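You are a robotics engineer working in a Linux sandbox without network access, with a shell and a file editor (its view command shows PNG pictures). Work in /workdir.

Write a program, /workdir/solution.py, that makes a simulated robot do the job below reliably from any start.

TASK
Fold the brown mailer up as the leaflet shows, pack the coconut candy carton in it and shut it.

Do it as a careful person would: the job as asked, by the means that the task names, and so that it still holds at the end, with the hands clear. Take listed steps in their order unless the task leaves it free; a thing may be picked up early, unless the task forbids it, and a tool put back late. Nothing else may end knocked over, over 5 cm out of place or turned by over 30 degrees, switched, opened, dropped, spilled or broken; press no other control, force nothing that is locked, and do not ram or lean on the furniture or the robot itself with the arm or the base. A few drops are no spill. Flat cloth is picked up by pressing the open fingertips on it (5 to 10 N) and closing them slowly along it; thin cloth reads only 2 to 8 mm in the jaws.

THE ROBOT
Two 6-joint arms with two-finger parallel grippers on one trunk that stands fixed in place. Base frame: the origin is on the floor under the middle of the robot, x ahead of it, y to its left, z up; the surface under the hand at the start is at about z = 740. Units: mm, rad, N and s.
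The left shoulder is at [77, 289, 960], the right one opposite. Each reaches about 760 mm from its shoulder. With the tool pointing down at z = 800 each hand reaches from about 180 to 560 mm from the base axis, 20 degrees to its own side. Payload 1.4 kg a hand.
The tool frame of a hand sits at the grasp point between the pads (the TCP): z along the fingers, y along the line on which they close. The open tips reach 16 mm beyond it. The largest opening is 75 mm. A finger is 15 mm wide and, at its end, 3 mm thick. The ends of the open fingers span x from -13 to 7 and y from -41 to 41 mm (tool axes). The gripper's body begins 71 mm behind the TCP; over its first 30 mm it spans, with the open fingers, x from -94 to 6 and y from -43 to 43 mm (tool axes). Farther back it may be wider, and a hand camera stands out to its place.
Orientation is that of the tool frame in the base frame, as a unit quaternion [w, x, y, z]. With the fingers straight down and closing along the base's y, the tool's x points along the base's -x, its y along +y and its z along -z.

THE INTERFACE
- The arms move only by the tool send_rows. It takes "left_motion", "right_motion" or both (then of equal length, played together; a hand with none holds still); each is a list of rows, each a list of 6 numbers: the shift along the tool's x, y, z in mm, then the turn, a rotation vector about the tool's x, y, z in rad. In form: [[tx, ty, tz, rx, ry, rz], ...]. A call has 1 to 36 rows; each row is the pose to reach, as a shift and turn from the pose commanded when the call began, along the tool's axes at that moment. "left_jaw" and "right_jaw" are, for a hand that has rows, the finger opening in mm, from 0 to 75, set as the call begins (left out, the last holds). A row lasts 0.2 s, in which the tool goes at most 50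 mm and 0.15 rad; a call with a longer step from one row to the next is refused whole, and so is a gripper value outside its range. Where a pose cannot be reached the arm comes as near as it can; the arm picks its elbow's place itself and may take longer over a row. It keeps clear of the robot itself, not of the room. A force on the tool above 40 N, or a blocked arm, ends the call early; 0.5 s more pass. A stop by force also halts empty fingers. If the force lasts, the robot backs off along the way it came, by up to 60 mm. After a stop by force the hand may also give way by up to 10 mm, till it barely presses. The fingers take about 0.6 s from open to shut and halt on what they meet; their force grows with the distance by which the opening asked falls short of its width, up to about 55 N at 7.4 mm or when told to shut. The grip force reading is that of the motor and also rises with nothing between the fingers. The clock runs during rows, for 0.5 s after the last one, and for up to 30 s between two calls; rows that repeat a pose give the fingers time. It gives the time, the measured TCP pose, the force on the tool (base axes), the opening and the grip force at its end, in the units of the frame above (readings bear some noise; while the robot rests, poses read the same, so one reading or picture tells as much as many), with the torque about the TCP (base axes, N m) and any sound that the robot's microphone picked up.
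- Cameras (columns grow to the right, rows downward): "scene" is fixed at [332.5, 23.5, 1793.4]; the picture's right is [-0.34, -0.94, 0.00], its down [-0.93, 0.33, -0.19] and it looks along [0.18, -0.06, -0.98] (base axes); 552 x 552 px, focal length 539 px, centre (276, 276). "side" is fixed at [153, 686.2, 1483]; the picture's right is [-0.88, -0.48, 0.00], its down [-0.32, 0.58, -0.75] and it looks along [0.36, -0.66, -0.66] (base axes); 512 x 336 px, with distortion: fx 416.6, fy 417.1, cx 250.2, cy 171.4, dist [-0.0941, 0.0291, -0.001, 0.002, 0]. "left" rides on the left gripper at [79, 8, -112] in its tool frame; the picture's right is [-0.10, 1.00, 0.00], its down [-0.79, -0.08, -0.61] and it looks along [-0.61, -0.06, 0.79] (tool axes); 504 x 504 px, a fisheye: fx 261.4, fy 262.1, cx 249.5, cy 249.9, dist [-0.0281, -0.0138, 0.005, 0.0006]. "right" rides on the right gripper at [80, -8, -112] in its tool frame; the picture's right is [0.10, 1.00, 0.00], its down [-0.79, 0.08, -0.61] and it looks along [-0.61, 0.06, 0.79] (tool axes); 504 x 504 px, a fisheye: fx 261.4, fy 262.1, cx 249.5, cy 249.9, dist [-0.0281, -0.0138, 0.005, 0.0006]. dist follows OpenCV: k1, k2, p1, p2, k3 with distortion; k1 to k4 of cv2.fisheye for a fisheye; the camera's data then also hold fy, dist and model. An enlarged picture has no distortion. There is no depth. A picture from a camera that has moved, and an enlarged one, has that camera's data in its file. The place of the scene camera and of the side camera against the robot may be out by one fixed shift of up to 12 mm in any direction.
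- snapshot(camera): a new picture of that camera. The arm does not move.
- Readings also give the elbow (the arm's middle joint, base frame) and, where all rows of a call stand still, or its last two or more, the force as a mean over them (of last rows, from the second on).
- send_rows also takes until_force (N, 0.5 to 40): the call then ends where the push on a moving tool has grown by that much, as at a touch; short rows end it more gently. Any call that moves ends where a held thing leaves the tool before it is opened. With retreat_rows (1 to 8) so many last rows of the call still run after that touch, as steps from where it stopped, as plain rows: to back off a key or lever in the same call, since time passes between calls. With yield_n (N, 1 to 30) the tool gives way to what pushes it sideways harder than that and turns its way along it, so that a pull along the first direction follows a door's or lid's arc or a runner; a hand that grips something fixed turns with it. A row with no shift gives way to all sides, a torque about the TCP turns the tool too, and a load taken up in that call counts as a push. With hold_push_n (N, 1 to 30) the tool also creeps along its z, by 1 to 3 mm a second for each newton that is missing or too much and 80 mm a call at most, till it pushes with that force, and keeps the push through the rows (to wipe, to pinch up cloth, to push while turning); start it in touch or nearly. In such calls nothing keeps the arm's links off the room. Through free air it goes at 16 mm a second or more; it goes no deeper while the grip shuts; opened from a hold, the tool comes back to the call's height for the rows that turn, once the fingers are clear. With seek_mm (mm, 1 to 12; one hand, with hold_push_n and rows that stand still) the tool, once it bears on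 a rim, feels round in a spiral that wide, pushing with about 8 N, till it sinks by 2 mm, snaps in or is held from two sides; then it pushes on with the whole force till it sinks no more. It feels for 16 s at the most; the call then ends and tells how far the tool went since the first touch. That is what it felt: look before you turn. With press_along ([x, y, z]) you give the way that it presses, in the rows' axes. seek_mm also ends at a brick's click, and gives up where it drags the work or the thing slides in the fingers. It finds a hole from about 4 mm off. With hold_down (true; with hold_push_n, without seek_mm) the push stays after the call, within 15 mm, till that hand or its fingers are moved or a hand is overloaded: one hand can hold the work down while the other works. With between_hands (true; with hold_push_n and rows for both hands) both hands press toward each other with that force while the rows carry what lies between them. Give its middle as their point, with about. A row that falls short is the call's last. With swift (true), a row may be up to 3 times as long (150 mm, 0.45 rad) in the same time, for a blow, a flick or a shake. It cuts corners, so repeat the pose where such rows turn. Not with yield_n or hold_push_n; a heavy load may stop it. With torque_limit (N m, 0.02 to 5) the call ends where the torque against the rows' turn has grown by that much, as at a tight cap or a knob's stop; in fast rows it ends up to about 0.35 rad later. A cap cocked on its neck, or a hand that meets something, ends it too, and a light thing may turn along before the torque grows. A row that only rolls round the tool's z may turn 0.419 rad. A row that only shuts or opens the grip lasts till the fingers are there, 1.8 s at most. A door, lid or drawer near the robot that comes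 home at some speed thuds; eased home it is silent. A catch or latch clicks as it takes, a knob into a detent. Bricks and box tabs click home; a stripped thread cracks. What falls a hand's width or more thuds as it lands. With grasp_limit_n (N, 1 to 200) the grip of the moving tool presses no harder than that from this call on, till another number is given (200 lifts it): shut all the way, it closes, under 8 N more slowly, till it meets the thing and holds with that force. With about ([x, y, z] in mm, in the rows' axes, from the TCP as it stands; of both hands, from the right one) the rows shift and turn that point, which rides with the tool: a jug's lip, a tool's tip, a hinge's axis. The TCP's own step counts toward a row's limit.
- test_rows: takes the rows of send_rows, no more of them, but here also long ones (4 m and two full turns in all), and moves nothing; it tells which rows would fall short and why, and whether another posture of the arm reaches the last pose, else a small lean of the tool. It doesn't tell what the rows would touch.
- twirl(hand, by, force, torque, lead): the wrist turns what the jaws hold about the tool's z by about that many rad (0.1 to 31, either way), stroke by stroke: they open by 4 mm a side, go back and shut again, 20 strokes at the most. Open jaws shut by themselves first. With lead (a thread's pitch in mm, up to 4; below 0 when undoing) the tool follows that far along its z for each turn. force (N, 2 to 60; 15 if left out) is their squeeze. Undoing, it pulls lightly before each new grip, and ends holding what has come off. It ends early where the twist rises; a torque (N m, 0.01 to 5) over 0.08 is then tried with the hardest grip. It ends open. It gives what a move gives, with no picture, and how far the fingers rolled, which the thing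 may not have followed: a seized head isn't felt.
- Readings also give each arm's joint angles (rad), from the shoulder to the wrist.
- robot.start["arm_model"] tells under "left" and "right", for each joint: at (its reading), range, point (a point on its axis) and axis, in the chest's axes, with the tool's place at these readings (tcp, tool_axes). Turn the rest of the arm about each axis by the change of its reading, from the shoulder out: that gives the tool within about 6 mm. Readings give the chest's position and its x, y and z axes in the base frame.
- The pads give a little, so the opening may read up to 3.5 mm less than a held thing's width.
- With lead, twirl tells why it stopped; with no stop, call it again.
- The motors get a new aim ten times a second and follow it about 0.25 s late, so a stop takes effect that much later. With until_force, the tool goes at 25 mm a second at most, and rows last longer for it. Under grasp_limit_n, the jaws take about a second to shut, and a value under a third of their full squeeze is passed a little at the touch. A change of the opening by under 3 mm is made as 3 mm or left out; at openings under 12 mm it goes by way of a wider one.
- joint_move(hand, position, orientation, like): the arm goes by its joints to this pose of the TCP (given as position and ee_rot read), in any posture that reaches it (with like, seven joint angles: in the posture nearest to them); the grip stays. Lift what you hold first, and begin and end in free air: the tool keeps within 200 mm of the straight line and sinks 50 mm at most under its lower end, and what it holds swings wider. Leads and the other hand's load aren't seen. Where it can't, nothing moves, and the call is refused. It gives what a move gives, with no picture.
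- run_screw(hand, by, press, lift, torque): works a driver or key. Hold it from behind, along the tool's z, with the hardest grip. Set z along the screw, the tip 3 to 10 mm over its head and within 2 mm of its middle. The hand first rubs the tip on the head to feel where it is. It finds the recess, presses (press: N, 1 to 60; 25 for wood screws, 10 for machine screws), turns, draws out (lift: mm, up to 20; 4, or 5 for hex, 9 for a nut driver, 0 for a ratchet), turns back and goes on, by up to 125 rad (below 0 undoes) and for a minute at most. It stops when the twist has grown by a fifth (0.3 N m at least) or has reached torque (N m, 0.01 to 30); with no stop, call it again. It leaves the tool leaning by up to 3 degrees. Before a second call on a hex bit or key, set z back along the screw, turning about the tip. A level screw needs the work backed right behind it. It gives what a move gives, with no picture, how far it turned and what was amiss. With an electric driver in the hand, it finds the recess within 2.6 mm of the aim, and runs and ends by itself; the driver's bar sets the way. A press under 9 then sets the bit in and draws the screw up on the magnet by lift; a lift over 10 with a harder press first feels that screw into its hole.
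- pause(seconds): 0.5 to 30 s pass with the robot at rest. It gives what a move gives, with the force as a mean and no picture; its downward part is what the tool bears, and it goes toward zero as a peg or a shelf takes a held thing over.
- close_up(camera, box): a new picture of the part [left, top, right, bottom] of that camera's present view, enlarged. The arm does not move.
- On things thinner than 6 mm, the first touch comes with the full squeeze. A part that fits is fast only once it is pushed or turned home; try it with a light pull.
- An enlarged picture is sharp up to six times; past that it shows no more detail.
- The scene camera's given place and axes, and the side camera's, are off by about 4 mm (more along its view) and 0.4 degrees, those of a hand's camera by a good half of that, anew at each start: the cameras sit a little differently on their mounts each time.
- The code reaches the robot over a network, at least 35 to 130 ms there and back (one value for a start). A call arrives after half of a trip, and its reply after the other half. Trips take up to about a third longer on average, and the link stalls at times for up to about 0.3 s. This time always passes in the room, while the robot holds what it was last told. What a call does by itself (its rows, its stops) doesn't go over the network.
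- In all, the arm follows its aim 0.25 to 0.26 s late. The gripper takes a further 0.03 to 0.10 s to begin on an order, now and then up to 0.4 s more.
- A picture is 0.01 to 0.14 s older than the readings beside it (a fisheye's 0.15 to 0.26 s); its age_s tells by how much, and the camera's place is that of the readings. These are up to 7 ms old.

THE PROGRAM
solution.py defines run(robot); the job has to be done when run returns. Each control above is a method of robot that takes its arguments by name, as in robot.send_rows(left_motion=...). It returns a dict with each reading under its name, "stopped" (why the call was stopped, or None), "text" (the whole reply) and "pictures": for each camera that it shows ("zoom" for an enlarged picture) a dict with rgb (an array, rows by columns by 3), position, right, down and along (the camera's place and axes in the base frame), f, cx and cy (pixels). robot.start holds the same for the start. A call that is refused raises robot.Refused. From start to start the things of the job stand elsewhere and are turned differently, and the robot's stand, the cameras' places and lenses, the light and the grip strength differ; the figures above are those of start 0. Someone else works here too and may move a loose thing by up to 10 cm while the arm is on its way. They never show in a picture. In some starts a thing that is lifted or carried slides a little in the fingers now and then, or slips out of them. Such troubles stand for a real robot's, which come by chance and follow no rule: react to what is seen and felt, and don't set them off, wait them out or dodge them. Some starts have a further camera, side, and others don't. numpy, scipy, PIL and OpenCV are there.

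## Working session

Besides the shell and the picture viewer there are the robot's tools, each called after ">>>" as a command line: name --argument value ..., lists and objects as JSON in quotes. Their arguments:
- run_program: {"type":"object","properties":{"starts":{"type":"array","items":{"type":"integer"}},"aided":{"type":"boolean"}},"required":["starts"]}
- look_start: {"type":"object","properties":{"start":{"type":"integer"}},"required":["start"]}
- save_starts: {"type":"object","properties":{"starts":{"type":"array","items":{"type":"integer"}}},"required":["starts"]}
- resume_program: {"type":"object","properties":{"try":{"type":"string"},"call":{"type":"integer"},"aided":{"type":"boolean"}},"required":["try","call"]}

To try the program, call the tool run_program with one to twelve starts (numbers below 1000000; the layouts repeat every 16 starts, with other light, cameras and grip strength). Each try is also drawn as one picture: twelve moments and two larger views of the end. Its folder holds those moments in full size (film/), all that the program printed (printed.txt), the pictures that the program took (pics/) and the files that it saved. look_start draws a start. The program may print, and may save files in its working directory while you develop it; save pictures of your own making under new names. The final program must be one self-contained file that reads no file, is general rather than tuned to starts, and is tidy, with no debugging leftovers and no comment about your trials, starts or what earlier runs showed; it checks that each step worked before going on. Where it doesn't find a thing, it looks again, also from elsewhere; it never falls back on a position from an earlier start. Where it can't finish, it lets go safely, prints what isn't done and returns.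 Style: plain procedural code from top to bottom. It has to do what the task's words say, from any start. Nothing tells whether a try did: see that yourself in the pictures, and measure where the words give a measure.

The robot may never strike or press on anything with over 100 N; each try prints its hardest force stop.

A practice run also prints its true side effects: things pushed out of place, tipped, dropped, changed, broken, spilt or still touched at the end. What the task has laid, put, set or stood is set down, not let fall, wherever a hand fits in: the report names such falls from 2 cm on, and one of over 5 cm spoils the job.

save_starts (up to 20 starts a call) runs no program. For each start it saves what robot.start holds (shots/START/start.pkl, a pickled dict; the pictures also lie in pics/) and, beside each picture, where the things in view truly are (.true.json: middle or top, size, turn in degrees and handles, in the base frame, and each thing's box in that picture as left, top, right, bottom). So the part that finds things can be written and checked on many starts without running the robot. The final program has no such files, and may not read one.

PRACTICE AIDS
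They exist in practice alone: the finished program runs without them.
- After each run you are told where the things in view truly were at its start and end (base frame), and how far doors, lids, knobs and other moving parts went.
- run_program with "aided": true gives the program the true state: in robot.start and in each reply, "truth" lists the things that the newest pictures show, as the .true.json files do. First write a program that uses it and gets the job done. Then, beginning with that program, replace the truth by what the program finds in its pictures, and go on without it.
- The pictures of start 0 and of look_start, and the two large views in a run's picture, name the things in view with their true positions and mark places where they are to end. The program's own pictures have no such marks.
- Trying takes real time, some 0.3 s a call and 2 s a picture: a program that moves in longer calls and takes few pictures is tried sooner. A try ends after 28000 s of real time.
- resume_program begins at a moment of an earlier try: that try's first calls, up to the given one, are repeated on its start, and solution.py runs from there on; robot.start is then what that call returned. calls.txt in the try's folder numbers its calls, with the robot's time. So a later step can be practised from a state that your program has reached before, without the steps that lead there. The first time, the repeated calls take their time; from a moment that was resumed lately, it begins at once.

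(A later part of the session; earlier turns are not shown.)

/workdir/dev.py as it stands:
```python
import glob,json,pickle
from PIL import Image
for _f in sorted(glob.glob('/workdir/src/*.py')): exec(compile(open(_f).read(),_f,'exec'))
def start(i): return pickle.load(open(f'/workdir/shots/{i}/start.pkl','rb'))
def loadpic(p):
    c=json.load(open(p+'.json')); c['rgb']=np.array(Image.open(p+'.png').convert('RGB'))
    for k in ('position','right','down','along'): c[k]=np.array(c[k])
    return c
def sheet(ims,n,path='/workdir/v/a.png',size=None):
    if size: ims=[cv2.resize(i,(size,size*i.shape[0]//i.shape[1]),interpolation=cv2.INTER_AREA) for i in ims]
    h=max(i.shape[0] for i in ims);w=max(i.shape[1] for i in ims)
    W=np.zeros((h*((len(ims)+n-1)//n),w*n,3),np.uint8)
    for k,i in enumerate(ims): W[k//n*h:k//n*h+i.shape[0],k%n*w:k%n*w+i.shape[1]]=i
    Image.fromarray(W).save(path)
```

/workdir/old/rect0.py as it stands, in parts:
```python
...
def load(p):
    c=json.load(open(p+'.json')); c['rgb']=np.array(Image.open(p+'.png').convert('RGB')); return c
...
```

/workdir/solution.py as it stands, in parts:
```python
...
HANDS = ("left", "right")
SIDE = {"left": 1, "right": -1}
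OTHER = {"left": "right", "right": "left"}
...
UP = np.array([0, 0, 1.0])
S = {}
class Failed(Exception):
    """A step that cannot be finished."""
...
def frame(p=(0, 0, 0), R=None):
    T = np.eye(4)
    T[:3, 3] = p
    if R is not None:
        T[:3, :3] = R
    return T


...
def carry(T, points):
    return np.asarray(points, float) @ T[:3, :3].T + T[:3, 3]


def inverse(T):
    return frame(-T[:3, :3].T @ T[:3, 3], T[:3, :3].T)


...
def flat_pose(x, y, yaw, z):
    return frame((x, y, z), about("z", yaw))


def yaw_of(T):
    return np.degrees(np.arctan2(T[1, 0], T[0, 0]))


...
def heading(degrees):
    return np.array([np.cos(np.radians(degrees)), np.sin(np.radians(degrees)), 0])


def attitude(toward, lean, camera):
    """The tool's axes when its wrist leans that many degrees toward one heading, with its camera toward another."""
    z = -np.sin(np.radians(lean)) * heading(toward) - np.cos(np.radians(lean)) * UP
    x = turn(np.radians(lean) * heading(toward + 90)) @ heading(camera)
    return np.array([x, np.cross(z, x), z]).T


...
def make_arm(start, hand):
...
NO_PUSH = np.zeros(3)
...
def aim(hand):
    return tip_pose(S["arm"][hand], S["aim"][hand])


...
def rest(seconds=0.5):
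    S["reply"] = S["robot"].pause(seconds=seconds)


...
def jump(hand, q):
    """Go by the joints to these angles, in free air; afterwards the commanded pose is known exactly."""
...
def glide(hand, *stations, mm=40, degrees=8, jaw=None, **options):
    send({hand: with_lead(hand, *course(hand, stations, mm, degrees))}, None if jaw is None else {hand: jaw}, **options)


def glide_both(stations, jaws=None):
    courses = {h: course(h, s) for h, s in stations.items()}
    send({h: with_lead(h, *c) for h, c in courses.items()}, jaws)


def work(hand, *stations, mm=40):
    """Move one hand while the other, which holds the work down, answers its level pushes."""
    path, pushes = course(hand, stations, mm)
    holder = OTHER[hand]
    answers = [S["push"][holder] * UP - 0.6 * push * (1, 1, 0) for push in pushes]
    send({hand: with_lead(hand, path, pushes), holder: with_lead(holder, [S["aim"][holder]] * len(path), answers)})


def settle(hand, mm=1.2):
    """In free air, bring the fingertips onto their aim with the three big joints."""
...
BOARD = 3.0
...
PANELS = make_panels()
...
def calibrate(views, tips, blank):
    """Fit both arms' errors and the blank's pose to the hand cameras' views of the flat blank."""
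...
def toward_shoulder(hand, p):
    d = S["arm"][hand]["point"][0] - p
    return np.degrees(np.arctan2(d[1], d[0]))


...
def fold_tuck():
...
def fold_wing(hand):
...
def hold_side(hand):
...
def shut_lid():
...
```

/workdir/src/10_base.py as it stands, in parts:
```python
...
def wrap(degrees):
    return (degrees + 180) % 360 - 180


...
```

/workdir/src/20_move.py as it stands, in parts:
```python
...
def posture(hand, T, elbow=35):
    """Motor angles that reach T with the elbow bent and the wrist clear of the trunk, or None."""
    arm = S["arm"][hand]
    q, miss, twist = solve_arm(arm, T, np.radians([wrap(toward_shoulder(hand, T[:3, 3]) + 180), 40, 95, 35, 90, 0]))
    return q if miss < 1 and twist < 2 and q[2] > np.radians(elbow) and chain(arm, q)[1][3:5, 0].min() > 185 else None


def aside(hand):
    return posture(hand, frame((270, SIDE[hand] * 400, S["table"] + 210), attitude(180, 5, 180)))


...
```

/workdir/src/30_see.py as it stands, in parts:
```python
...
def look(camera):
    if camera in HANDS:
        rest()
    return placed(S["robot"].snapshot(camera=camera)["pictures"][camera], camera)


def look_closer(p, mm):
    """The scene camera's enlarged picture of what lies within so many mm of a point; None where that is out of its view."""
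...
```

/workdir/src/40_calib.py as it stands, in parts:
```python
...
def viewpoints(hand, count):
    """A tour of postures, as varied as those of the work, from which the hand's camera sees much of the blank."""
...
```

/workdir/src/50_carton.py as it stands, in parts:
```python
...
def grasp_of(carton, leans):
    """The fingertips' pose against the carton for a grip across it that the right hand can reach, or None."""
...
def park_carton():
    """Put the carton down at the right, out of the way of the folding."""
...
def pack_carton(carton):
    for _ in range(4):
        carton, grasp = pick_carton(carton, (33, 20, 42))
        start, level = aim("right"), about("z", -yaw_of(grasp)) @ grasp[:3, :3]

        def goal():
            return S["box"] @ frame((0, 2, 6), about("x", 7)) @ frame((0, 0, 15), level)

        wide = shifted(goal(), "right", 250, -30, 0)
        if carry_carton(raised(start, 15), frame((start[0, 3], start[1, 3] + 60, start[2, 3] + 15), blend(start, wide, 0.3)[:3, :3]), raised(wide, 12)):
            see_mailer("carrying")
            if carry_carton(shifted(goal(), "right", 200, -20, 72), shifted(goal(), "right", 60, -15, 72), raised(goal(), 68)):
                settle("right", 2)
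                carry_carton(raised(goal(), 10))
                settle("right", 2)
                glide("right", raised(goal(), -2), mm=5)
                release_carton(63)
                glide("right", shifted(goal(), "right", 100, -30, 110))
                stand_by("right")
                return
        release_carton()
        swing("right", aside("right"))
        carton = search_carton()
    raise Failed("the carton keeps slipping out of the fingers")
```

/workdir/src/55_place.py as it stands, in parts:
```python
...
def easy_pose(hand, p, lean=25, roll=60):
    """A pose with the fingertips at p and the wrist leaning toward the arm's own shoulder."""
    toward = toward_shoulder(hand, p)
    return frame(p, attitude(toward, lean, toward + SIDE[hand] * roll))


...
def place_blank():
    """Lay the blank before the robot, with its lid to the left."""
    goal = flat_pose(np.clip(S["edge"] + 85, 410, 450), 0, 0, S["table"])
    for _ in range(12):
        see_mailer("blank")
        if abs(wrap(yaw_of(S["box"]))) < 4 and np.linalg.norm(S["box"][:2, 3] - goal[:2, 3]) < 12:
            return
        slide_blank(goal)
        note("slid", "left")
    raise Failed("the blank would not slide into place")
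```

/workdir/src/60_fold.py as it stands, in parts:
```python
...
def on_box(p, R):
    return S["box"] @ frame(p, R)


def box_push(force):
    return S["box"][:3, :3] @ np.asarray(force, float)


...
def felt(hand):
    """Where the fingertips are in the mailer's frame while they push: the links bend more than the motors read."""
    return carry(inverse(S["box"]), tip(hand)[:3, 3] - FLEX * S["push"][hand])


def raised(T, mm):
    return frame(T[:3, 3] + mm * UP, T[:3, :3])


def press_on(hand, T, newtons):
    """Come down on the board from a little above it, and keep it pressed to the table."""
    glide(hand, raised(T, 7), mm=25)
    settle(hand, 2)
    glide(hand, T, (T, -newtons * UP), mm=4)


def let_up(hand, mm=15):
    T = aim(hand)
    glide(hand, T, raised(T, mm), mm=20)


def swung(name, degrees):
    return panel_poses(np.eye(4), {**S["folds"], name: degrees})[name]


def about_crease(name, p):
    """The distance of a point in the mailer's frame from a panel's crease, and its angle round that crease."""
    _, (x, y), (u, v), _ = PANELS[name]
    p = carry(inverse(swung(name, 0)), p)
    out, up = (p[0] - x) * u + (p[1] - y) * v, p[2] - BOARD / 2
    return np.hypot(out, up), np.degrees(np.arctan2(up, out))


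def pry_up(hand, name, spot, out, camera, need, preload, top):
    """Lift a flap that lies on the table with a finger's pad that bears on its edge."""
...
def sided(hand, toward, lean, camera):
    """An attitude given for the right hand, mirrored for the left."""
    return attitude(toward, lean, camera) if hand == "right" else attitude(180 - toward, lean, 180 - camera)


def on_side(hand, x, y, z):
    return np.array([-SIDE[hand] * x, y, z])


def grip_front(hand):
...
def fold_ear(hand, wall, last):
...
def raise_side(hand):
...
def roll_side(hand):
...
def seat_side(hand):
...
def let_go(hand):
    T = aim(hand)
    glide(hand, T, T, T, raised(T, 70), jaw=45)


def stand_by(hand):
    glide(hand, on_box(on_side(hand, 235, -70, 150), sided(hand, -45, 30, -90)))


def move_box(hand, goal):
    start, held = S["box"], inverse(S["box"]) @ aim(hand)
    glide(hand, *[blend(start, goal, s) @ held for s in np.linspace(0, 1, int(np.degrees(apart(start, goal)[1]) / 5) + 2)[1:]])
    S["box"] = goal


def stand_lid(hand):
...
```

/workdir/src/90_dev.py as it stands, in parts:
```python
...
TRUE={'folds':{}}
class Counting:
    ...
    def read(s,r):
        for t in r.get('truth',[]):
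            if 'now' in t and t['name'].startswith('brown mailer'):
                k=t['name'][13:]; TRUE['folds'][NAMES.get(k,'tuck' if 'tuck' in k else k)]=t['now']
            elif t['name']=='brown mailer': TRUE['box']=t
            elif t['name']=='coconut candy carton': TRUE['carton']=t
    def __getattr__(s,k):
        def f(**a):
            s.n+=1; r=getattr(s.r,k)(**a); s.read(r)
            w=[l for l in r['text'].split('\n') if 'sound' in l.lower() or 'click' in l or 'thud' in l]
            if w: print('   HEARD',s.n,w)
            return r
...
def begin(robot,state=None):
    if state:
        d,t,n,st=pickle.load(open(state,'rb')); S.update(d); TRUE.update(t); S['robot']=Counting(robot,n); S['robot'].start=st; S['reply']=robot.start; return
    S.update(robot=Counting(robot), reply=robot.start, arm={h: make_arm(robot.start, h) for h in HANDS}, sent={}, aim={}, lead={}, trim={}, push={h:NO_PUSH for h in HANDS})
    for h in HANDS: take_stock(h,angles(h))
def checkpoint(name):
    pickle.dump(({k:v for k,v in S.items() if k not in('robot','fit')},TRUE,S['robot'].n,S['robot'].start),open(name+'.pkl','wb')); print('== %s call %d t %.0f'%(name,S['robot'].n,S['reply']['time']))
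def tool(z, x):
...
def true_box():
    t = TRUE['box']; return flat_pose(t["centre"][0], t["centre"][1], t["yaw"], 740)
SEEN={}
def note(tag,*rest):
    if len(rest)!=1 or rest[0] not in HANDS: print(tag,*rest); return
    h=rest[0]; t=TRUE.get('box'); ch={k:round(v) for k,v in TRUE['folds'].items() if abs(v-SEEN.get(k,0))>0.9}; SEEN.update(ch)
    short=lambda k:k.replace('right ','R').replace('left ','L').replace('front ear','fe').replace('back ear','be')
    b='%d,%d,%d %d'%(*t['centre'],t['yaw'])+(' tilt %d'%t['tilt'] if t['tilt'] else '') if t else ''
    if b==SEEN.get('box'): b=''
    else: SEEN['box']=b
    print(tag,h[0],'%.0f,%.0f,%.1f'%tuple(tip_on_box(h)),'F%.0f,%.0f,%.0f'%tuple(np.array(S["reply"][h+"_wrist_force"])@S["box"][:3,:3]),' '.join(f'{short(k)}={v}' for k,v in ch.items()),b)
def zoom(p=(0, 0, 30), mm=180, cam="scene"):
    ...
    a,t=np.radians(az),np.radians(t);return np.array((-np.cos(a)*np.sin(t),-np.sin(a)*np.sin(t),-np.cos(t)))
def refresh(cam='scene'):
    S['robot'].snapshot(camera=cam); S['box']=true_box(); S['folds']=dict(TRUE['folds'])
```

View /workdir/v/a.png

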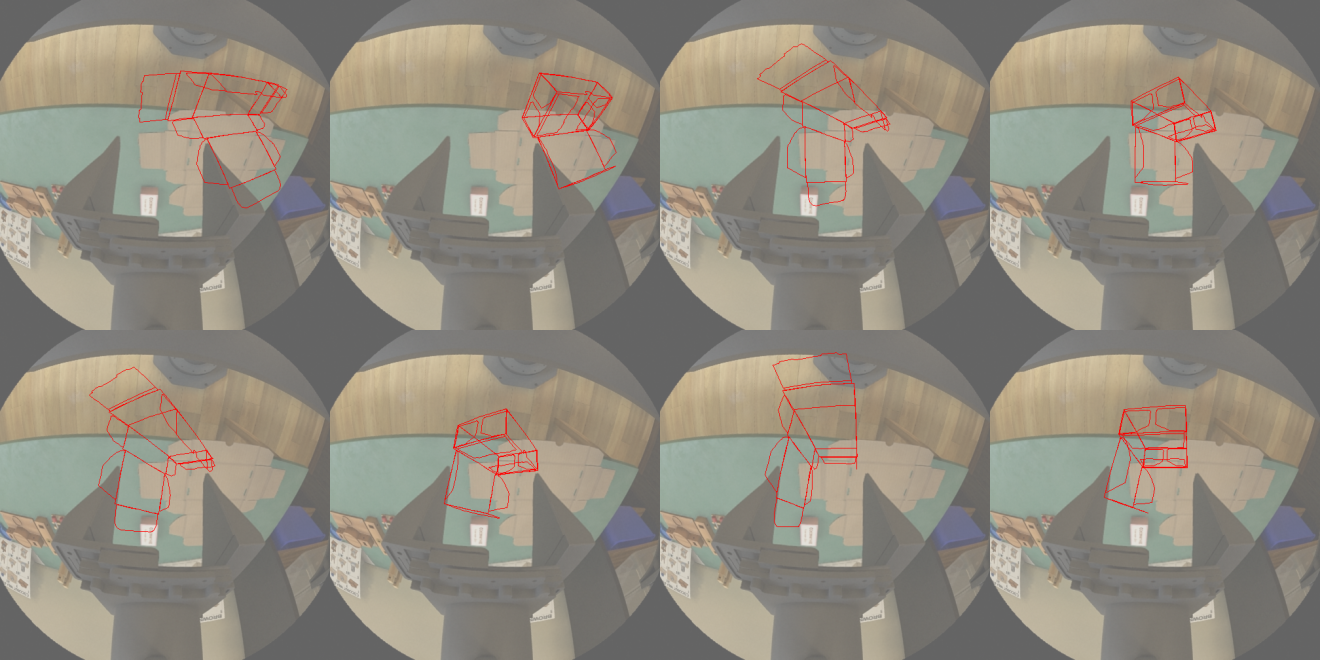

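```bash
cd /workdir && python - <<'E'
import re
def sub(f,a,b):
    s=open(f).read(); assert a in s,(f,a); open(f,'w').write(s.replace(a,b))
sub('src/60_fold.py','''def stand_by(hand):
    glide(hand, on_box(on_side(hand, 235, -70, 150), sided(hand, -45, 30, -90)))
''','''def stand_by(hand, out=215, high=160):
    """Bring the open hand beside the mailer, from where its camera sees all of it."""
    s = SIDE[hand]
    glide(hand, frame(S["box"][:3, 3] + (-70, s * out, high), attitude(s * 120, 46, s * 130)), jaw=75)


def inspect(hand, out=215, high=160):
    stand_by(hand, out, high)
    see_mailer(hand)
''')
s=open('src/60_fold.py').read()
s=re.sub(r'def pry_up.*?\n\n\ndef push_over','''def pry_front(preload, top):
    """Lift the front wall off the table with a finger's pad that bears on its edge."""
    R, down, spot, out = attitude(-90, 15, 180), -4 * UP, np.array([-25, -116, BOARD / 2]), heading(-90)
    corner = -9.7 * out + 1.9 * UP

    def edge(degrees, off=0):
        return on_box(carry(swung("front", degrees), spot + off * out) + corner, R)

    def lifted(degrees, share=1):
        force = 5.3 * min(1, degrees / 12) * UP - preload * out
        return edge(degrees), share * box_push(swung("front", degrees)[:3, :3] @ force)

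    glide("right", raised(edge(0, 25), 50), raised(edge(0, 9), 15), raised(edge(0, 7), 5), jaw=20)
    settle("right", 1.5)
    work("right", edge(0, 7), (edge(0, 7), down), *[(edge(0), down - box_push(n * out)) for n in (3, preload + 1)], mm=4)
    note("edge", "right")
    work("right", *[lifted(a) for a in np.arange(0, top + 1, 3)])
    rest(2)
    note("pried %.0f %.0f" % about_crease("front", felt("right") - corner), "right")
    work("right", lifted(0.8 * top, 0.7), lifted(0.6 * top, 0.4), edge(0.4 * top), edge(0.4 * top, 14))
    glide("right", raised(edge(0.4 * top, 30), 50))


def push_over''',s,count=1,flags=re.S)
open('src/60_fold.py','w').write(s)
sub('src/55_place.py','see_mailer("blank")','see_mailer("left", "right")')
sub('src/50_carton.py','see_mailer("carrying")','see_mailer("left")')
s=open('src/90_dev.py').read()
s=s.replace("""            if w: print('   HEARD',s.n,w)""","""            if w: log('   HEARD',s.n,w)""")
s=s.replace("sent={}, aim={}, lead={}, trim={}, push={h:NO_PUSH for h in HANDS})","sent={}, aim={}, lead={}, trim={}, push={h:NO_PUSH for h in HANDS},\n        table=740.0, scene=np.eye(4), blanks=[], views={h:[] for h in HANDS}, tips={}, folds=dict.fromkeys(PANELS,0.0))")
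s=s.replace("print('== %s","log('== %s").replace("print(tag,*rest); return","log(tag,*rest); return").replace("    print(tag,h[0]","    log(tag,h[0]")
s=s.replace("return flat_pose(t[\"centre\"][0], t[\"centre\"][1], t[\"yaw\"], 740)","return TRUE.get('gauge',np.eye(4))@flat_pose(t[\"centre\"][0], t[\"centre\"][1], t[\"yaw\"], 740)")
s=s[:s.index('def refresh')]+'''def log(*a):
    with open('log.txt','a') as f: print(*a,file=f)
def set_gauge():
    if 'box' in TRUE:
        TRUE.pop('gauge',None); TRUE['gauge']=S['box']@inverse(true_box()); log('gauge',(S['box']-TRUE['gauge']@inverse(TRUE['gauge'])@inverse(TRUE['gauge'])@S['box'])[:3,3],round(yaw_of(TRUE['gauge']),1))
def see_mailer(*hands):
    import sys
    pics={h:look(h) for h in hands}; pics['scene']=look_closer(carry(S['box'],(0,50,30)),290); S['robot'].snapshot(camera='scene')
    f=sys._getframe(1); names=[]
    while f and f.f_code.co_name!='run': names.append(f.f_code.co_name); f=f.f_back
    pickle.dump(dict(pics=pics,box=S['box'],folds=dict(S['folds']),true_box=true_box(),true_folds=dict(TRUE['folds']),tilt=TRUE['box']['tilt'],names=names,carton=TRUE.get('carton'),table=S['table']),open('look%03d.pkl'%S['robot'].n,'wb'))
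    S['box']=true_box(); S['folds']={**S['folds'],**TRUE['folds']}; note('look%d %s'%(S['robot'].n,names[-1] if names else ''),hands[0])
'''
open('src/90_dev.py','w').write(s)
E
cat > src/65_walls.py <<'E'


# ---------------------------------------------------------------- the leaflet's steps

def loosen_front():
    """Crease the front wall till it stays well off the table."""
    hold = attitude(105, 38, 190)
    glide_both({"right": [on_box((-25, -170, 70), attitude(-90, 15, 180))], "left": [on_box((-25, -5, 40), hold)]}, {"left": 0, "right": 20})
    inspect("right")
    press_on("left", on_box((-25, -5, 4), hold), 23)
    for _ in range(6):
        inspect("right")
        if S["folds"]["front"] >= 18:
            let_up("left", 50)
            return
        pry_front(*((13, 21) if S["folds"]["front"] < 1.5 else (7, 51)))
    raise Failed("the front wall would not come up")


def fold_back():
    """Pressing the front wall flat lifts the lid, so that a finger gets under it; the lid then levers the back wall over."""
    low, steep, front = attitude(90, 60, 180), attitude(-90, 15, 180), S["folds"]["front"]

    def on_front(degrees, above=4):
        return on_box(carry(swung("front", degrees), (-25, -101, above)), steep)

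    glide("left", on_box((-25, 310, 70), low), on_box((-25, 310, 22), low))
    glide("right", raised(on_front(front, 20), 30), on_front(front, 20), jaw=0)
    settle("right", 2)
    glide("right", *[on_front(a) for a in np.linspace(front, 0, 4)], (on_front(0), -5 * UP), mm=8)
    note("seesaw", "right")
    glide("left", on_box((-25, 258, 20), low))
    settle("left", 2)
    glide("right", *[on_front(a) for a in np.linspace(0, front, 4)], on_front(front, 30), mm=10)
    hold = on_box((-25, -30, 4), attitude(-90, 46, 180))
    glide("right", raised(hold, 45))
    press_on("right", hold, 20)
    see_mailer("right")
    push_over("left", "back", (-25, 258), lambda a: np.interp(a, [60, 120], [60, 45]), 6, 122, 1)
    glide("left", on_box((-25, 300, 200), low))
    inspect("left", 300, 190)
    back, low = S["folds"]["back"], attitude(90, 65, 180)
    if back < 45:
        raise Failed("the back wall would not come up")
    glide("left", on_box(carry(swung("back", back), (-25, 200, -70)), low), on_box(carry(swung("back", back), (-25, 108, -18)), low), jaw=0)
    settle("left", 2)
    push_over("left", "back", (-25, 108), lambda a: np.interp(a, [80, 148], [65, 25]), back - 8, 148, 1)
    glide("left", on_box((-60, 200, 150), low))
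    inspect("left")


def fold_front():
    hold, low, high = on_box((-32, 12, 4), attitude(180, 8, 180)), attitude(-90, 58, 180), attitude(130, 20, 200)
    let_up("right", 45)
    glide("right", on_box((-25, -140, 60), low))
    inspect("right")
    glide("left", on_box((-130, 140, 185), high), on_box((-130, -12, 185), high), raised(hold, 130), raised(hold, 25), jaw=0)
    press_on("left", hold, 12)
    inspect("right")
    first = S["folds"]["front"] - 12
    glide("right", on_box((-25, -150, 60), low), on_box((-25, -135, 16), low), on_box(carry(swung("front", first), (-25, -107, -3)), low), jaw=0)
    settle("right", 2)
    push_over("right", "front", (-25, -107), lambda a: np.interp(a, [40, 90], [58, 68]), first, 148, 1)
    glide("right", raised(aim("right"), 10), on_box((-25, -150, 90), attitude(-90, 50, 180)))
    let_up("left", 85)
    inspect("right")


def hold_with(hand, y=0):
    """Take the front wall with that hand, and hold the mailer down before the robot with its lid to the far side."""
    if S["holder"] == OTHER[hand]:
        let_go(OTHER[hand])
        inspect(OTHER[hand])
    if S["holder"] != hand:
        grip_front(hand)
        note("grip %.1f" % S["reply"][hand + "_finger_gap"], hand)
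    S["holder"] = hand
    move_box(hand, flat_pose(440, y, -90, S["table"]))
    settle(hand, 1.5)
    glide(hand, (aim(hand), -10 * UP))
    inspect(OTHER[hand])


def fold_ears(hand):
    hold_with(OTHER[hand])
    for wall, last in (("back", 155), ("front", 148)):
        fold_ear(hand, wall, last)
        inspect(hand)


def lock_side(hand):
    if S["folds"]["back"] < 84:
        stand_lid(hand)
        inspect(hand)
    roll_side(hand)
    inspect(hand)
    seat_side(hand)
    inspect(hand)
E
cat > src/80_run.py <<'E'


def stage(k, name):
    if S.get("stage", 0) >= k:
        return False
    if k > 1:
        checkpoint("s%d" % (k - 1))
    S["stage"] = k
    log("## " + name)
    return True


def job():
    if stage(1, "calibrate"):
        for hand in HANDS:
            jump(hand, aside(hand))
        calibrate(6); set_gauge()
    if stage(2, "park"):
        S["carton"] = park_carton()
    if stage(3, "place"):
        place_blank()
    if stage(4, "calibrate"):
        calibrate(10); set_gauge()
    if stage(5, "loosen"):
        loosen_front()
    if stage(6, "back"):
        fold_back()
    if stage(7, "front"):
        fold_front()
    if stage(8, "ears"):
        S["holder"] = None
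        fold_ears("right")
        fold_ears("left")
    if stage(9, "raise"):
        raise_side("left")
        inspect("left")
        hold_with("left")
        raise_side("right")
        inspect("right")
    if stage(10, "lock"):
        lock_side("right")
        hold_with("right")
        lock_side("left")
    if stage(11, "pack"):
        let_go("right")
        S["holder"] = None
        inspect("right")
        pack_carton(S["carton"])
        inspect("right")
    if stage(12, "tuck"):
        hold_with("left")
        fold_tuck()
        inspect("right")
    if stage(13, "wings"):
        fold_wing("right")
        inspect("right")
        hold_with("right")
        fold_wing("left")
        inspect("left")
    if stage(14, "shut"):
        hold_with("right", -35)
        let_go("right")
        inspect("right")
        hold_side("left")
        inspect("right")
        shut_lid()
        inspect("right")
        inspect("left")


def run(robot):
    begin(robot, RESUME)
    try:
        job()
    except Failed as why:
        print("not done:", why); log("FAILED", why)
    except robot.Refused as why:
        print("refused:", why); log("REFUSED", why)
    log("end", S["robot"].n, S["reply"]["time"], TRUE.get("carton"), TRUE["folds"])
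E
cat > mk.sh <<'E'
#!/bin/bash
# mk.sh [resume.pkl [stop stage]]
cd /workdir; cat src/*.py > solution.py
if [ -n "$1" ] && [ "$1" != "-" ]; then echo "RESUME='/workdir/runs/$1'" >> solution.py; else echo "RESUME=None" >> solution.py; fi
echo "STOP=${2:-99}" >> solution.py
python -m pyflakes solution.py 2>/dev/null | grep -v "imported but\|redefinition"; python -c "import ast;ast.parse(open('solution.py').read())"
E
chmod +x mk.sh; sed -i 's/    S\["stage"\] = k$/    if k > STOP:\n        raise Failed("stopped")\n    S["stage"] = k/' src/80_run.py; ./mk.sh - 5; python -m pyflakes --version; cat > c5.py <<'E'
from dev import *
import types,time
for i in (14,12,11,4):
    st=start(i); b=json.load(open(f'shots/{i}/pics/000_scene.true.json'))['things'][0]
    S.update(robot=types.SimpleNamespace(start=st),reply=st,arm={h:make_arm(st,h) for h in HANDS},table=740.,blanks=[],edge=280,box=flat_pose(*b['centre'][:2],b['yaw'],740),aim={})
    for h in HANDS:
        S['aim'][h]=aside(h); t=time.time(); v=viewpoints(h,6); print(i,h,len(v),round(time.time()-t,1),np.degrees(np.ptp(v,0)).round(),np.degrees(aside(h)).round())
for x in (350,445):
    g=grasp_of(flat_pose(x,-430,0,740),(33,20,42)); print(x,g and g[:2],[posture('right',flat_pose(x,-430,0,740)@frame((0,0,15+z),attitude(180,l,180))) is not None for l in (0,30,48) for z in (0,90)])
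for h,x,y in (("right", 380, -330), ("right", 400, -120), ("right", 520, -150), ("left", 500, 120), ("left", 380, 250)): print(posture(h, easy_pose(h, np.array([x, y, 740 + 270]), 30, 0)))
for c in ((654,-92,102),(710,30,-115)):
    carton=flat_pose(*c,740)
    for hand, lean in [(h, a) for h in HANDS[::-1] for a in (35, 45, 55, 62)]:
        way = heading(toward_shoulder("right", carton[:3, 3]))
        p = carry(carton, (np.clip(70 * way @ carton[:3, 0] + 200 * (way @ carton[:3, 0]) ** 3, -35, 35), 0, CARTON[2]))
        if all(posture(hand, easy_pose(hand, p + z * UP, lean, 90), 27) is not None for z in (0, 35)): print(c,hand,lean,p,posture(hand, easy_pose(hand, p + 60 * way + 130 * UP, lean, 90), 20)); break
E
python c5.py
```

```text
14 left 6 0.1 [ 65.  52.  97.  95.  82. 171.] [-23.  -4. 111.  68.  88. -23.]
14 right 6 0.1 [ 67.  38.  59.  79. 102. 181.] [-23.  -4. 111.  68.  88. -23.]
12 left 6 0.1 [ 33.  62.  78.  79.  93. 203.] [-23.  -4. 111.  68.  88. -23.]
12 right 6 0.1 [ 72.  61.  66.  79. 102. 181.] [-23.  -4. 111.  68.  88. -23.]
11 left 6 0.1 [ 54.  63. 100.  82.  90. 192.] [-23.  -4. 111.  68.  88. -23.]
11 right 6 0.1 [ 67.  38.  59.  79. 103. 195.] [-23.  -4. 111.  68.  88. -23.]
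4 left 6 0.1 [ 54.  63.  85.  79.  98. 192.] [-23.  -4. 111.  68.  88. -23.]
4 right 6 0.1 [ 72.  61.  66.  79. 102. 181.] [-23.  -4. 111.  68.  88. -23.]
350 (180, 33) [True, True, True, True, True, True]
445 (180, 33) [True, True, True, True, True, True]
[-0.1 -0.1  1.8  0.9  1.6  0. ]
[0.5 0.1 1.6 0.9 1.6 0. ]
[0.3 0.5 1.  1.1 1.6 0. ]
[0.4 0.5 1.1 1.  1.6 0. ]
[ 0.2 -0.1  1.8  0.9  1.6  0. ]
(654, -92, 102) right 35 [ 655.9 -101.1  772. ] [0.2 0.6 1.4 0.5 1.5 1.5]
(710, 30, -115) right 45 [695.2  -1.7 772. ] [0.4 0.8 1.2 0.3 1.5 1.5]
python3.13: No module named pyflakes
```

```bash
cd /workdir && python - <<'E'
def sub(f,a,b):
    s=open(f).read(); assert a in s,(f,a); open(f,'w').write(s.replace(a,b))
sub('src/20_move.py','np.radians([wrap(toward_shoulder(hand, T[:3, 3]) + 180), 40','np.radians([-SIDE[hand] * wrap(toward_shoulder(hand, T[:3, 3]) + 180), 40')
sub('src/50_carton.py','np.clip(70 * way @ carton[:3, 0] + 200 * (way @ carton[:3, 0]) ** 3, -35, 35)','30 * np.sign(way @ carton[:3, 0])')
E
cat > sub.py <<'E'
def sub(f,a,b):
    f='/workdir/src/'+f; s=open(f).read(); assert s.count(a)==1,(f,s.count(a),a); open(f,'w').write(s.replace(a,b))
E
./mk.sh
```

```text
(no output)
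```

>>> run_program --starts '[10,14,12,0]' --aided true

```text
start 10: the program ran to its end; ended at 151 s after 92 calls; force stops 0; side effects: none; picture: runs/050_start10/film.png
truly, at the start (base frame, mm): brown mailer middle [442.0, 178.0, 741.0], turned -78.0 degrees; coconut candy carton middle [654.0, -92.0, 756.0], turned 102.0 degrees; brown mailer inside top [446.0, 179.0, 743.0], turned -78.0 degrees; brown mailer front wall middle [356.0, 160.0, 741.0], turned to 0.0 degrees (shut 90.0, open 0.0); brown mailer left front ear middle [334.0, 274.0, 741.0], turned to -0.0 degrees (shut 90.0, open 0.0); brown mailer left outer wall middle [418.0, 298.0, 741.0], turned to -0.0 degrees (shut 90.0, open 0.0); brown mailer left wall top middle [411.0, 329.0, 741.0], turned to 0.0 degrees (shut 90.0, open 0.0); brown mailer left inner wall middle [405.0, 361.0, 741.0], turned to 0.0 degrees (shut 90.0, open 0.0); brown mailer right front ear middle [381.0, 47.0, 741.0], turned to -0.0 degrees (shut 90.0, open 0.0); brown mailer left back ear middle [504.0, 309.0, 741.0], turned to 0.0 degrees (shut 90.0, open 0.0); brown mailer back wall middle [529.0, 196.0, 741.0], turned to -0.0 degrees (shut 90.0, open 0.0); brown mailer right outer wall middle [467.0, 58.0, 741.0], turned to -0.0 degrees (shut 90.0, open 0.0); cross pin middle [561.0, -304.0, 754.0], turned -90.0 degrees; brown mailer right wall top middle [474.0, 26.0, 741.0], turned to 0.0 degrees (shut 90.0, open 0.0); cross pin middle [561.0, -268.0, 754.0], turned -90.0 degrees; brown mailer right back ear middle [551.0, 82.0, 741.0], turned to 0.0 degrees (shut 90.0, open 0.0)
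truly, at the end (base frame, mm): brown mailer middle [442.0, 178.0, 741.0], turned -78.0 degrees; coconut candy carton middle [582.0, -122.0, 756.0], turned 65.0 degrees; brown mailer inside top [446.0, 179.0, 743.0], turned -78.0 degrees; cross pin middle [559.0, -199.0, 754.0], turned -90.0 degrees; cross pin middle [559.0, -235.0, 754.0], turned -90.0 degrees; wooden plunger middle [670.0, -205.0, 775.0], turned 0.0 degrees; pin rest middle [558.0, -253.0, 749.0], turned -90.0 degrees; cross pin middle [559.0, -271.0, 754.0], turned -90.0 degrees; press spindle middle [665.0, -295.0, 788.0], turned 0.0 degrees; cross pin middle [559.0, -307.0, 754.0], turned -90.0 degrees; brown mailer right inner wall middle [480.0, -5.0, 741.0], turned to 0.0 degrees (shut 90.0, open 0.0); pine upright middle [720.0, -295.0, 831.0], turned -90.0 degrees; hand wheel middle [770.0, -205.0, 755.0], turned 0.0 degrees; brown mailer right wall top middle [474.0, 26.0, 741.0], turned to 0.0 degrees (shut 90.0, open 0.0); upright holder middle [720.0, -295.0, 754.0], turned -90.0 degrees; pine upright middle [775.0, -295.0, 831.0], turned -90.0 degrees
truly, parts that move: brown mailer front wall turns from 90 (shut) to 0 (open) degrees: 0 at the start, 0 to 0 on the way, 0 at the end; brown mailer left front ear turns from 90 (shut) to 0 (open) degrees: -0 at the start, -0 to -0 on the way, -0 at the end; brown mailer left outer wall turns from 90 (shut) to 0 (open) degrees: -0 at the start, -0 to -0 on the way, -0 at the end; brown mailer left wall top turns from 90 (shut) to 0 (open) degrees: 0 at the start, 0 to 0 on the way, 0 at the end; brown mailer left inner wall turns from 90 (shut) to 0 (open) degrees: 0 at the start, 0 to 0 on the way, 0 at the end; brown mailer right front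 ear turns from 90 (shut) to 0 (open) degrees: -0 at the start, -0 to -0 on the way, -0 at the end; brown mailer left back ear turns from 90 (shut) to 0 (open) degrees: 0 at the start, 0 to 0 on the way, 0 at the end; brown mailer back wall turns from 90 (shut) to 0 (open) degrees: -0 at the start, -0 to -0 on the way, -0 at the end
not done: the carton could not be picked up

start 14: the program ran to its end; ended at 117 s after 64 calls; force stops 1, the hardest at 40 N; side effects: none; picture: runs/050_start14/film.png
truly, at the start (base frame, mm): brown mailer middle [420.0, 320.0, 741.0], turned -98.0 degrees; coconut candy carton middle [710.0, 30.0, 756.0], turned -115.0 degrees; brown mailer inside top [424.0, 320.0, 743.0], turned -98.0 degrees; brown mailer front wall middle [334.0, 332.0, 741.0], turned to 0.0 degrees (shut 90.0, open 0.0); brown mailer left front ear middle [350.0, 447.0, 741.0], turned to -0.0 degrees (shut 90.0, open 0.0); brown mailer left outer wall middle [437.0, 442.0, 741.0], turned to -0.0 degrees (shut 90.0, open 0.0); brown mailer left wall top middle [441.0, 474.0, 741.0], turned to 0.0 degrees (shut 90.0, open 0.0); brown mailer right front ear middle [319.0, 217.0, 741.0], turned to -0.0 degrees (shut 90.0, open 0.0); brown mailer back wall middle [508.0, 308.0, 741.0], turned to -0.0 degrees (shut 90.0, open 0.0); brown mailer right outer wall middle [404.0, 199.0, 741.0], turned to -0.0 degrees (shut 90.0, open 0.0); brown mailer left back ear middle [522.0, 424.0, 741.0], turned to 0.0 degrees (shut 90.0, open 0.0); brown mailer left inner wall middle [445.0, 505.0, 741.0], turned to 0.0 degrees (shut 90.0, open 0.0); brown mailer right wall top middle [400.0, 167.0, 741.0], turned to 0.0 degrees (shut 90.0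, open 0.0); brown mailer right back ear middle [491.0, 194.0, 741.0], turned to 0.0 degrees (shut 90.0, open 0.0); brown mailer right inner wall middle [396.0, 135.0, 741.0], turned to 0.0 degrees (shut 90.0, open 0.0); brown mailer lid middle [593.0, 297.0, 741.0], turned to -0.0 degrees (shut 90.0, open 0.0)
truly, at the end (base frame, mm): brown mailer middle [420.0, 320.0, 741.0], turned -98.0 degrees; coconut candy carton middle [710.0, 30.0, 756.0], turned -115.0 degrees; brown mailer inside top [424.0, 320.0, 743.0], turned -98.0 degrees; cross pin middle [611.0, -196.0, 754.0], turned -90.0 degrees; wooden plunger middle [720.0, -205.0, 775.0], turned 0.0 degrees; cross pin middle [611.0, -232.0, 754.0], turned -90.0 degrees; pin rest middle [610.0, -250.0, 749.0], turned -90.0 degrees; hand wheel middle [820.0, -205.0, 755.0], turned 0.0 degrees; cross pin middle [611.0, -268.0, 754.0], turned -90.0 degrees; brown mailer left front ear middle [350.0, 447.0, 741.0], turned to -0.0 degrees (shut 90.0, open 0.0); brown mailer front wall middle [334.0, 332.0, 741.0], turned to 0.0 degrees (shut 90.0, open 0.0); brown mailer right lid wing middle [581.0, 194.0, 741.0], turned to 0.0 degrees (shut 90.0, open 0.0); press spindle middle [715.0, -295.0, 788.0], turned 0.0 degrees; cross pin middle [611.0, -304.0, 754.0], turned -90.0 degrees; upright holder middle [770.0, -295.0, 754.0], turned -90.0 degrees; pine upright middle [770.0, -295.0, 831.0], turned -90.0 degrees
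truly, parts that move: brown mailer front wall turns from 90 (shut) to 0 (open) degrees: 0 at the start, 0 to 0 on the way, 0 at the end; brown mailer left front ear turns from 90 (shut) to 0 (open) degrees: -0 at the start, -0 to -0 on the way, -0 at the end; brown mailer left outer wall turns from 90 (shut) to 0 (open) degrees: -0 at the start, -0 to -0 on the way, -0 at the end; brown mailer left wall top turns from 90 (shut) to 0 (open) degrees: 0 at the start, 0 to 0 on the way, 0 at the end; brown mailer right front ear turns from 90 (shut) to 0 (open) degrees: -0 at the start, -0 to -0 on the way, -0 at the end; brown mailer back wall turns from 90 (shut) to 0 (open) degrees: -0 at the start, -0 to -0 on the way, -0 at the end; brown mailer right outer wall turns from 90 (shut) to 0 (open) degrees: -0 at the start, -0 to -0 on the way, -0 at the end; brown mailer left back ear turns from 90 (shut) to 0 (open) degrees: 0 at the start, 0 to 0 on the way, 0 at the end
not done: a move ended early: stopped in row 4 (right hand): the force on the tool passed its limit at 40 N (the readings are from after the stop); the commanded pose is now the measured one

start 12: the program ran to its end; ended at 159 s after 98 calls; force stops 0; side effects: none; picture: runs/050_start12/film.png
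truly, at the start (base frame, mm): brown mailer middle [287.0, 41.0, 741.0], turned -82.0 degrees; coconut candy carton middle [444.0, -179.0, 756.0], turned 9.0 degrees; brown mailer inside top [291.0, 42.0, 743.0], turned -82.0 degrees; brown mailer right inner wall middle [312.0, -143.0, 741.0], turned to 0.0 degrees (shut 90.0, open 0.0); brown mailer left outer wall middle [270.0, 163.0, 741.0], turned to -0.0 degrees (shut 90.0, open 0.0); brown mailer left back ear middle [357.0, 168.0, 741.0], turned to 0.0 degrees (shut 90.0, open 0.0); brown mailer right wall top middle [308.0, -112.0, 741.0], turned to 0.0 degrees (shut 90.0, open 0.0); brown mailer left wall top middle [266.0, 195.0, 741.0], turned to 0.0 degrees (shut 90.0, open 0.0); brown mailer back wall middle [374.0, 53.0, 741.0], turned to -0.0 degrees (shut 90.0, open 0.0); brown mailer right outer wall middle [303.0, -80.0, 741.0], turned to -0.0 degrees (shut 90.0, open 0.0); brown mailer right back ear middle [388.0, -62.0, 741.0], turned to 0.0 degrees (shut 90.0, open 0.0); brown mailer left inner wall middle [261.0, 226.0, 741.0], turned to 0.0 degrees (shut 90.0, open 0.0); brown mailer left front ear middle [185.0, 145.0, 741.0], turned to -0.0 degrees (shut 90.0, open 0.0); brown mailer front wall middle [200.0, 30.0, 741.0], turned to -0.0 degrees (shut 90.0, open 0.0); brown mailer left lid wing middle [447.0, 168.0, 741.0], turned to 0.0 degrees (shut 90.0, open 0.0); brown mailer lid middle [460.0, 65.0, 741.0], turned to -0.0 degrees (shut 90.0, open 0.0)
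truly, at the end (base frame, mm): brown mailer middle [287.0, 41.0, 741.0], turned -82.0 degrees; coconut candy carton middle [444.0, -179.0, 756.0], turned 9.0 degrees; brown mailer inside top [291.0, 42.0, 743.0], turned -82.0 degrees; brown mailer right inner wall middle [312.0, -143.0, 741.0], turned to 0.0 degrees (shut 90.0, open 0.0); brown mailer right back ear middle [388.0, -62.0, 741.0], turned to 0.0 degrees (shut 90.0, open 0.0); brown mailer right wall top middle [308.0, -112.0, 741.0], turned to 0.0 degrees (shut 90.0, open 0.0); brown mailer right outer wall middle [303.0, -80.0, 741.0], turned to -0.0 degrees (shut 90.0, open 0.0); brown mailer right lid wing middle [475.0, -37.0, 741.0], turned to 0.0 degrees (shut 90.0, open 0.0); cross pin middle [511.0, -346.0, 754.0], turned -90.0 degrees; cross pin middle [511.0, -382.0, 754.0], turned -90.0 degrees; brown mailer right front ear middle [217.0, -85.0, 741.0], turned to -0.0 degrees (shut 90.0, open 0.0); pin rest middle [510.0, -400.0, 749.0], turned -90.0 degrees; brown mailer back wall middle [374.0, 53.0, 741.0], turned to -0.0 degrees (shut 90.0, open 0.0); cross pin middle [511.0, -418.0, 754.0], turned -90.0 degrees; brown mailer lid middle [460.0, 65.0, 741.0], turned to -0.0 degrees (shut 90.0, open 0.0); brown mailer left inner wall middle [261.0, 226.0, 741.0], turned to 0.0 degrees (shut 90.0, open 0.0)
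truly, parts that move: brown mailer right inner wall turns from 90 (shut) to 0 (open) degrees: 0 at the start, 0 to 0 on the way, 0 at the end; brown mailer left outer wall turns from 90 (shut) to 0 (open) degrees: -0 at the start, -0 to -0 on the way, -0 at the end; brown mailer left back ear turns from 90 (shut) to 0 (open) degrees: 0 at the start, 0 to 0 on the way, 0 at the end; brown mailer right wall top turns from 90 (shut) to 0 (open) degrees: 0 at the start, 0 to 0 on the way, 0 at the end; brown mailer left wall top turns from 90 (shut) to 0 (open) degrees: 0 at the start, 0 to 0 on the way, 0 at the end; brown mailer back wall turns from 90 (shut) to 0 (open) degrees: -0 at the start, -0 to -0 on the way, -0 at the end; brown mailer right outer wall turns from 90 (shut) to 0 (open) degrees: -0 at the start, -0 to -0 on the way, -0 at the end; brown mailer right back ear turns from 90 (shut) to 0 (open) degrees: 0 at the start, 0 to 0 on the way, 0 at the end
not done: the carton could not be picked up

start 0: the program ran to its end; ended at 932 s after 724 calls; force stops 1, the hardest at 44 N; side effects: candy box flap is still touched; picture: runs/050_start0/film.png
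truly, at the start (base frame, mm): brown mailer middle [446.0, 54.0, 741.0], turned -34.0 degrees; coconut candy carton middle [342.0, -154.0, 756.0], turned 0.0 degrees; brown mailer inside top [448.0, 58.0, 743.0], turned -34.0 degrees; brown mailer left wall top middle [317.0, 141.0, 741.0], turned to 0.0 degrees (shut 90.0, open 0.0); brown mailer left outer wall middle [344.0, 123.0, 741.0], turned to -0.0 degrees (shut 90.0, open 0.0); brown mailer left inner wall middle [291.0, 158.0, 741.0], turned to 0.0 degrees (shut 90.0, open 0.0); brown mailer left front ear middle [301.0, 47.0, 741.0], turned to -0.0 degrees (shut 90.0, open 0.0); brown mailer left back ear middle [398.0, 191.0, 741.0], turned to 0.0 degrees (shut 90.0, open 0.0); brown mailer front wall middle [397.0, -18.0, 741.0], turned to 0.0 degrees (shut 90.0, open 0.0); brown mailer back wall middle [495.0, 128.0, 741.0], turned to -0.0 degrees (shut 90.0, open 0.0); brown mailer left lid wing middle [458.0, 258.0, 741.0], turned to 0.0 degrees (shut 90.0, open 0.0); brown mailer right front ear middle [494.0, -82.0, 741.0], turned to -0.0 degrees (shut 90.0, open 0.0); brown mailer lid middle [543.0, 199.0, 741.0], turned to -0.0 degrees (shut 90.0, open 0.0); brown mailer right outer wall middle [548.0, -14.0, 741.0], turned to -0.0 degrees (shut 90.0, open 0.0); brown mailer right back ear middle [591.0, 62.0, 741.0], turned to 0.0 degrees (shut 90.0, open 0.0); brown mailer right wall top middle [574.0, -32.0, 741.0], turned to 0.0 degrees (shut 90.0, open 0.0)
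truly, at the end (base frame, mm): brown mailer middle [399.0, 13.0, 742.0], turned -125.0 degrees; coconut candy carton middle [382.0, -18.0, 759.0], turned 58.0 degrees; brown mailer inside top [402.0, 10.0, 743.0], turned -125.0 degrees; brown mailer tuck flap middle [443.0, -18.0, 924.0], turned to 71.3 degrees (shut 90.0, open 0.0); brown mailer left wall top middle [450.0, 87.0, 799.0], turned to 95.1 degrees (shut 90.0, open 0.0); brown mailer left inner wall middle [448.0, 84.0, 770.0], turned to 84.2 degrees (shut 90.0, open 0.0); brown mailer left outer wall middle [452.0, 89.0, 771.0], turned to 89.5 degrees (shut 90.0, open 0.0); brown mailer left front ear middle [423.0, 105.0, 769.0], turned to 89.5 degrees (shut 90.0, open 0.0); brown mailer lid middle [456.0, -27.0, 856.0], turned to -4.5 degrees (shut 90.0, open 0.0); brown mailer left back ear middle [478.0, 67.0, 770.0], turned to 89.5 degrees (shut 90.0, open 0.0); brown mailer right lid wing middle [390.0, -86.0, 860.0], turned to 80.0 degrees (shut 90.0, open 0.0); brown mailer left lid wing middle [493.0, 59.0, 860.0], turned to 62.3 degrees (shut 90.0, open 0.0); brown mailer front wall middle [350.0, 46.0, 770.0], turned to 89.6 degrees (shut 90.0, open 0.0); brown mailer back wall middle [449.0, -22.0, 771.0], turned to 87.2 degrees (shut 90.0, open 0.0); brown mailer right back ear middle [375.0, -82.0, 770.0], turned to 86.4 degrees (shut 90.0, open 0.0); brown mailer right front ear middle [319.0, -44.0, 769.0], turned to 86.3 degrees (shut 90.0, open 0.0)
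truly, parts that move: brown mailer left wall top turns from 90 (shut) to 0 (open) degrees: 0 at the start, 0 to 99.1 on the way, 95.1 at the end; brown mailer left outer wall turns from 90 (shut) to 0 (open) degrees: -0 at the start, -0 to 90.4 on the way, 89.5 at the end; brown mailer left inner wall turns from 90 (shut) to 0 (open) degrees: 0 at the start, 0 to 99.6 on the way, 84.2 at the end; brown mailer left front ear turns from 90 (shut) to 0 (open) degrees: -0 at the start, -27.9 to 155.4 on the way, 89.5 at the end; brown mailer left back ear turns from 90 (shut) to 0 (open) degrees: 0 at the start, -19 to 156.3 on the way, 89.5 at the end; brown mailer front wall turns from 90 (shut) to 0 (open) degrees: 0 at the start, 0 to 146.8 on the way, 89.6 at the end; brown mailer back wall turns from 90 (shut) to 0 (open) degrees: -0 at the start, -0.4 to 143.1 on the way, 87.2 at the end; brown mailer left lid wing turns from 90 (shut) to 0 (open) degrees: 0 at the start, -1.3 to 144.4 on the way, 62.3 at the end
not done: a move ended early: stopped in row 2 (right hand): the force on the tool passed its limit at 44 N (the readings are from after the stop); the commanded pose is now the measured one
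```

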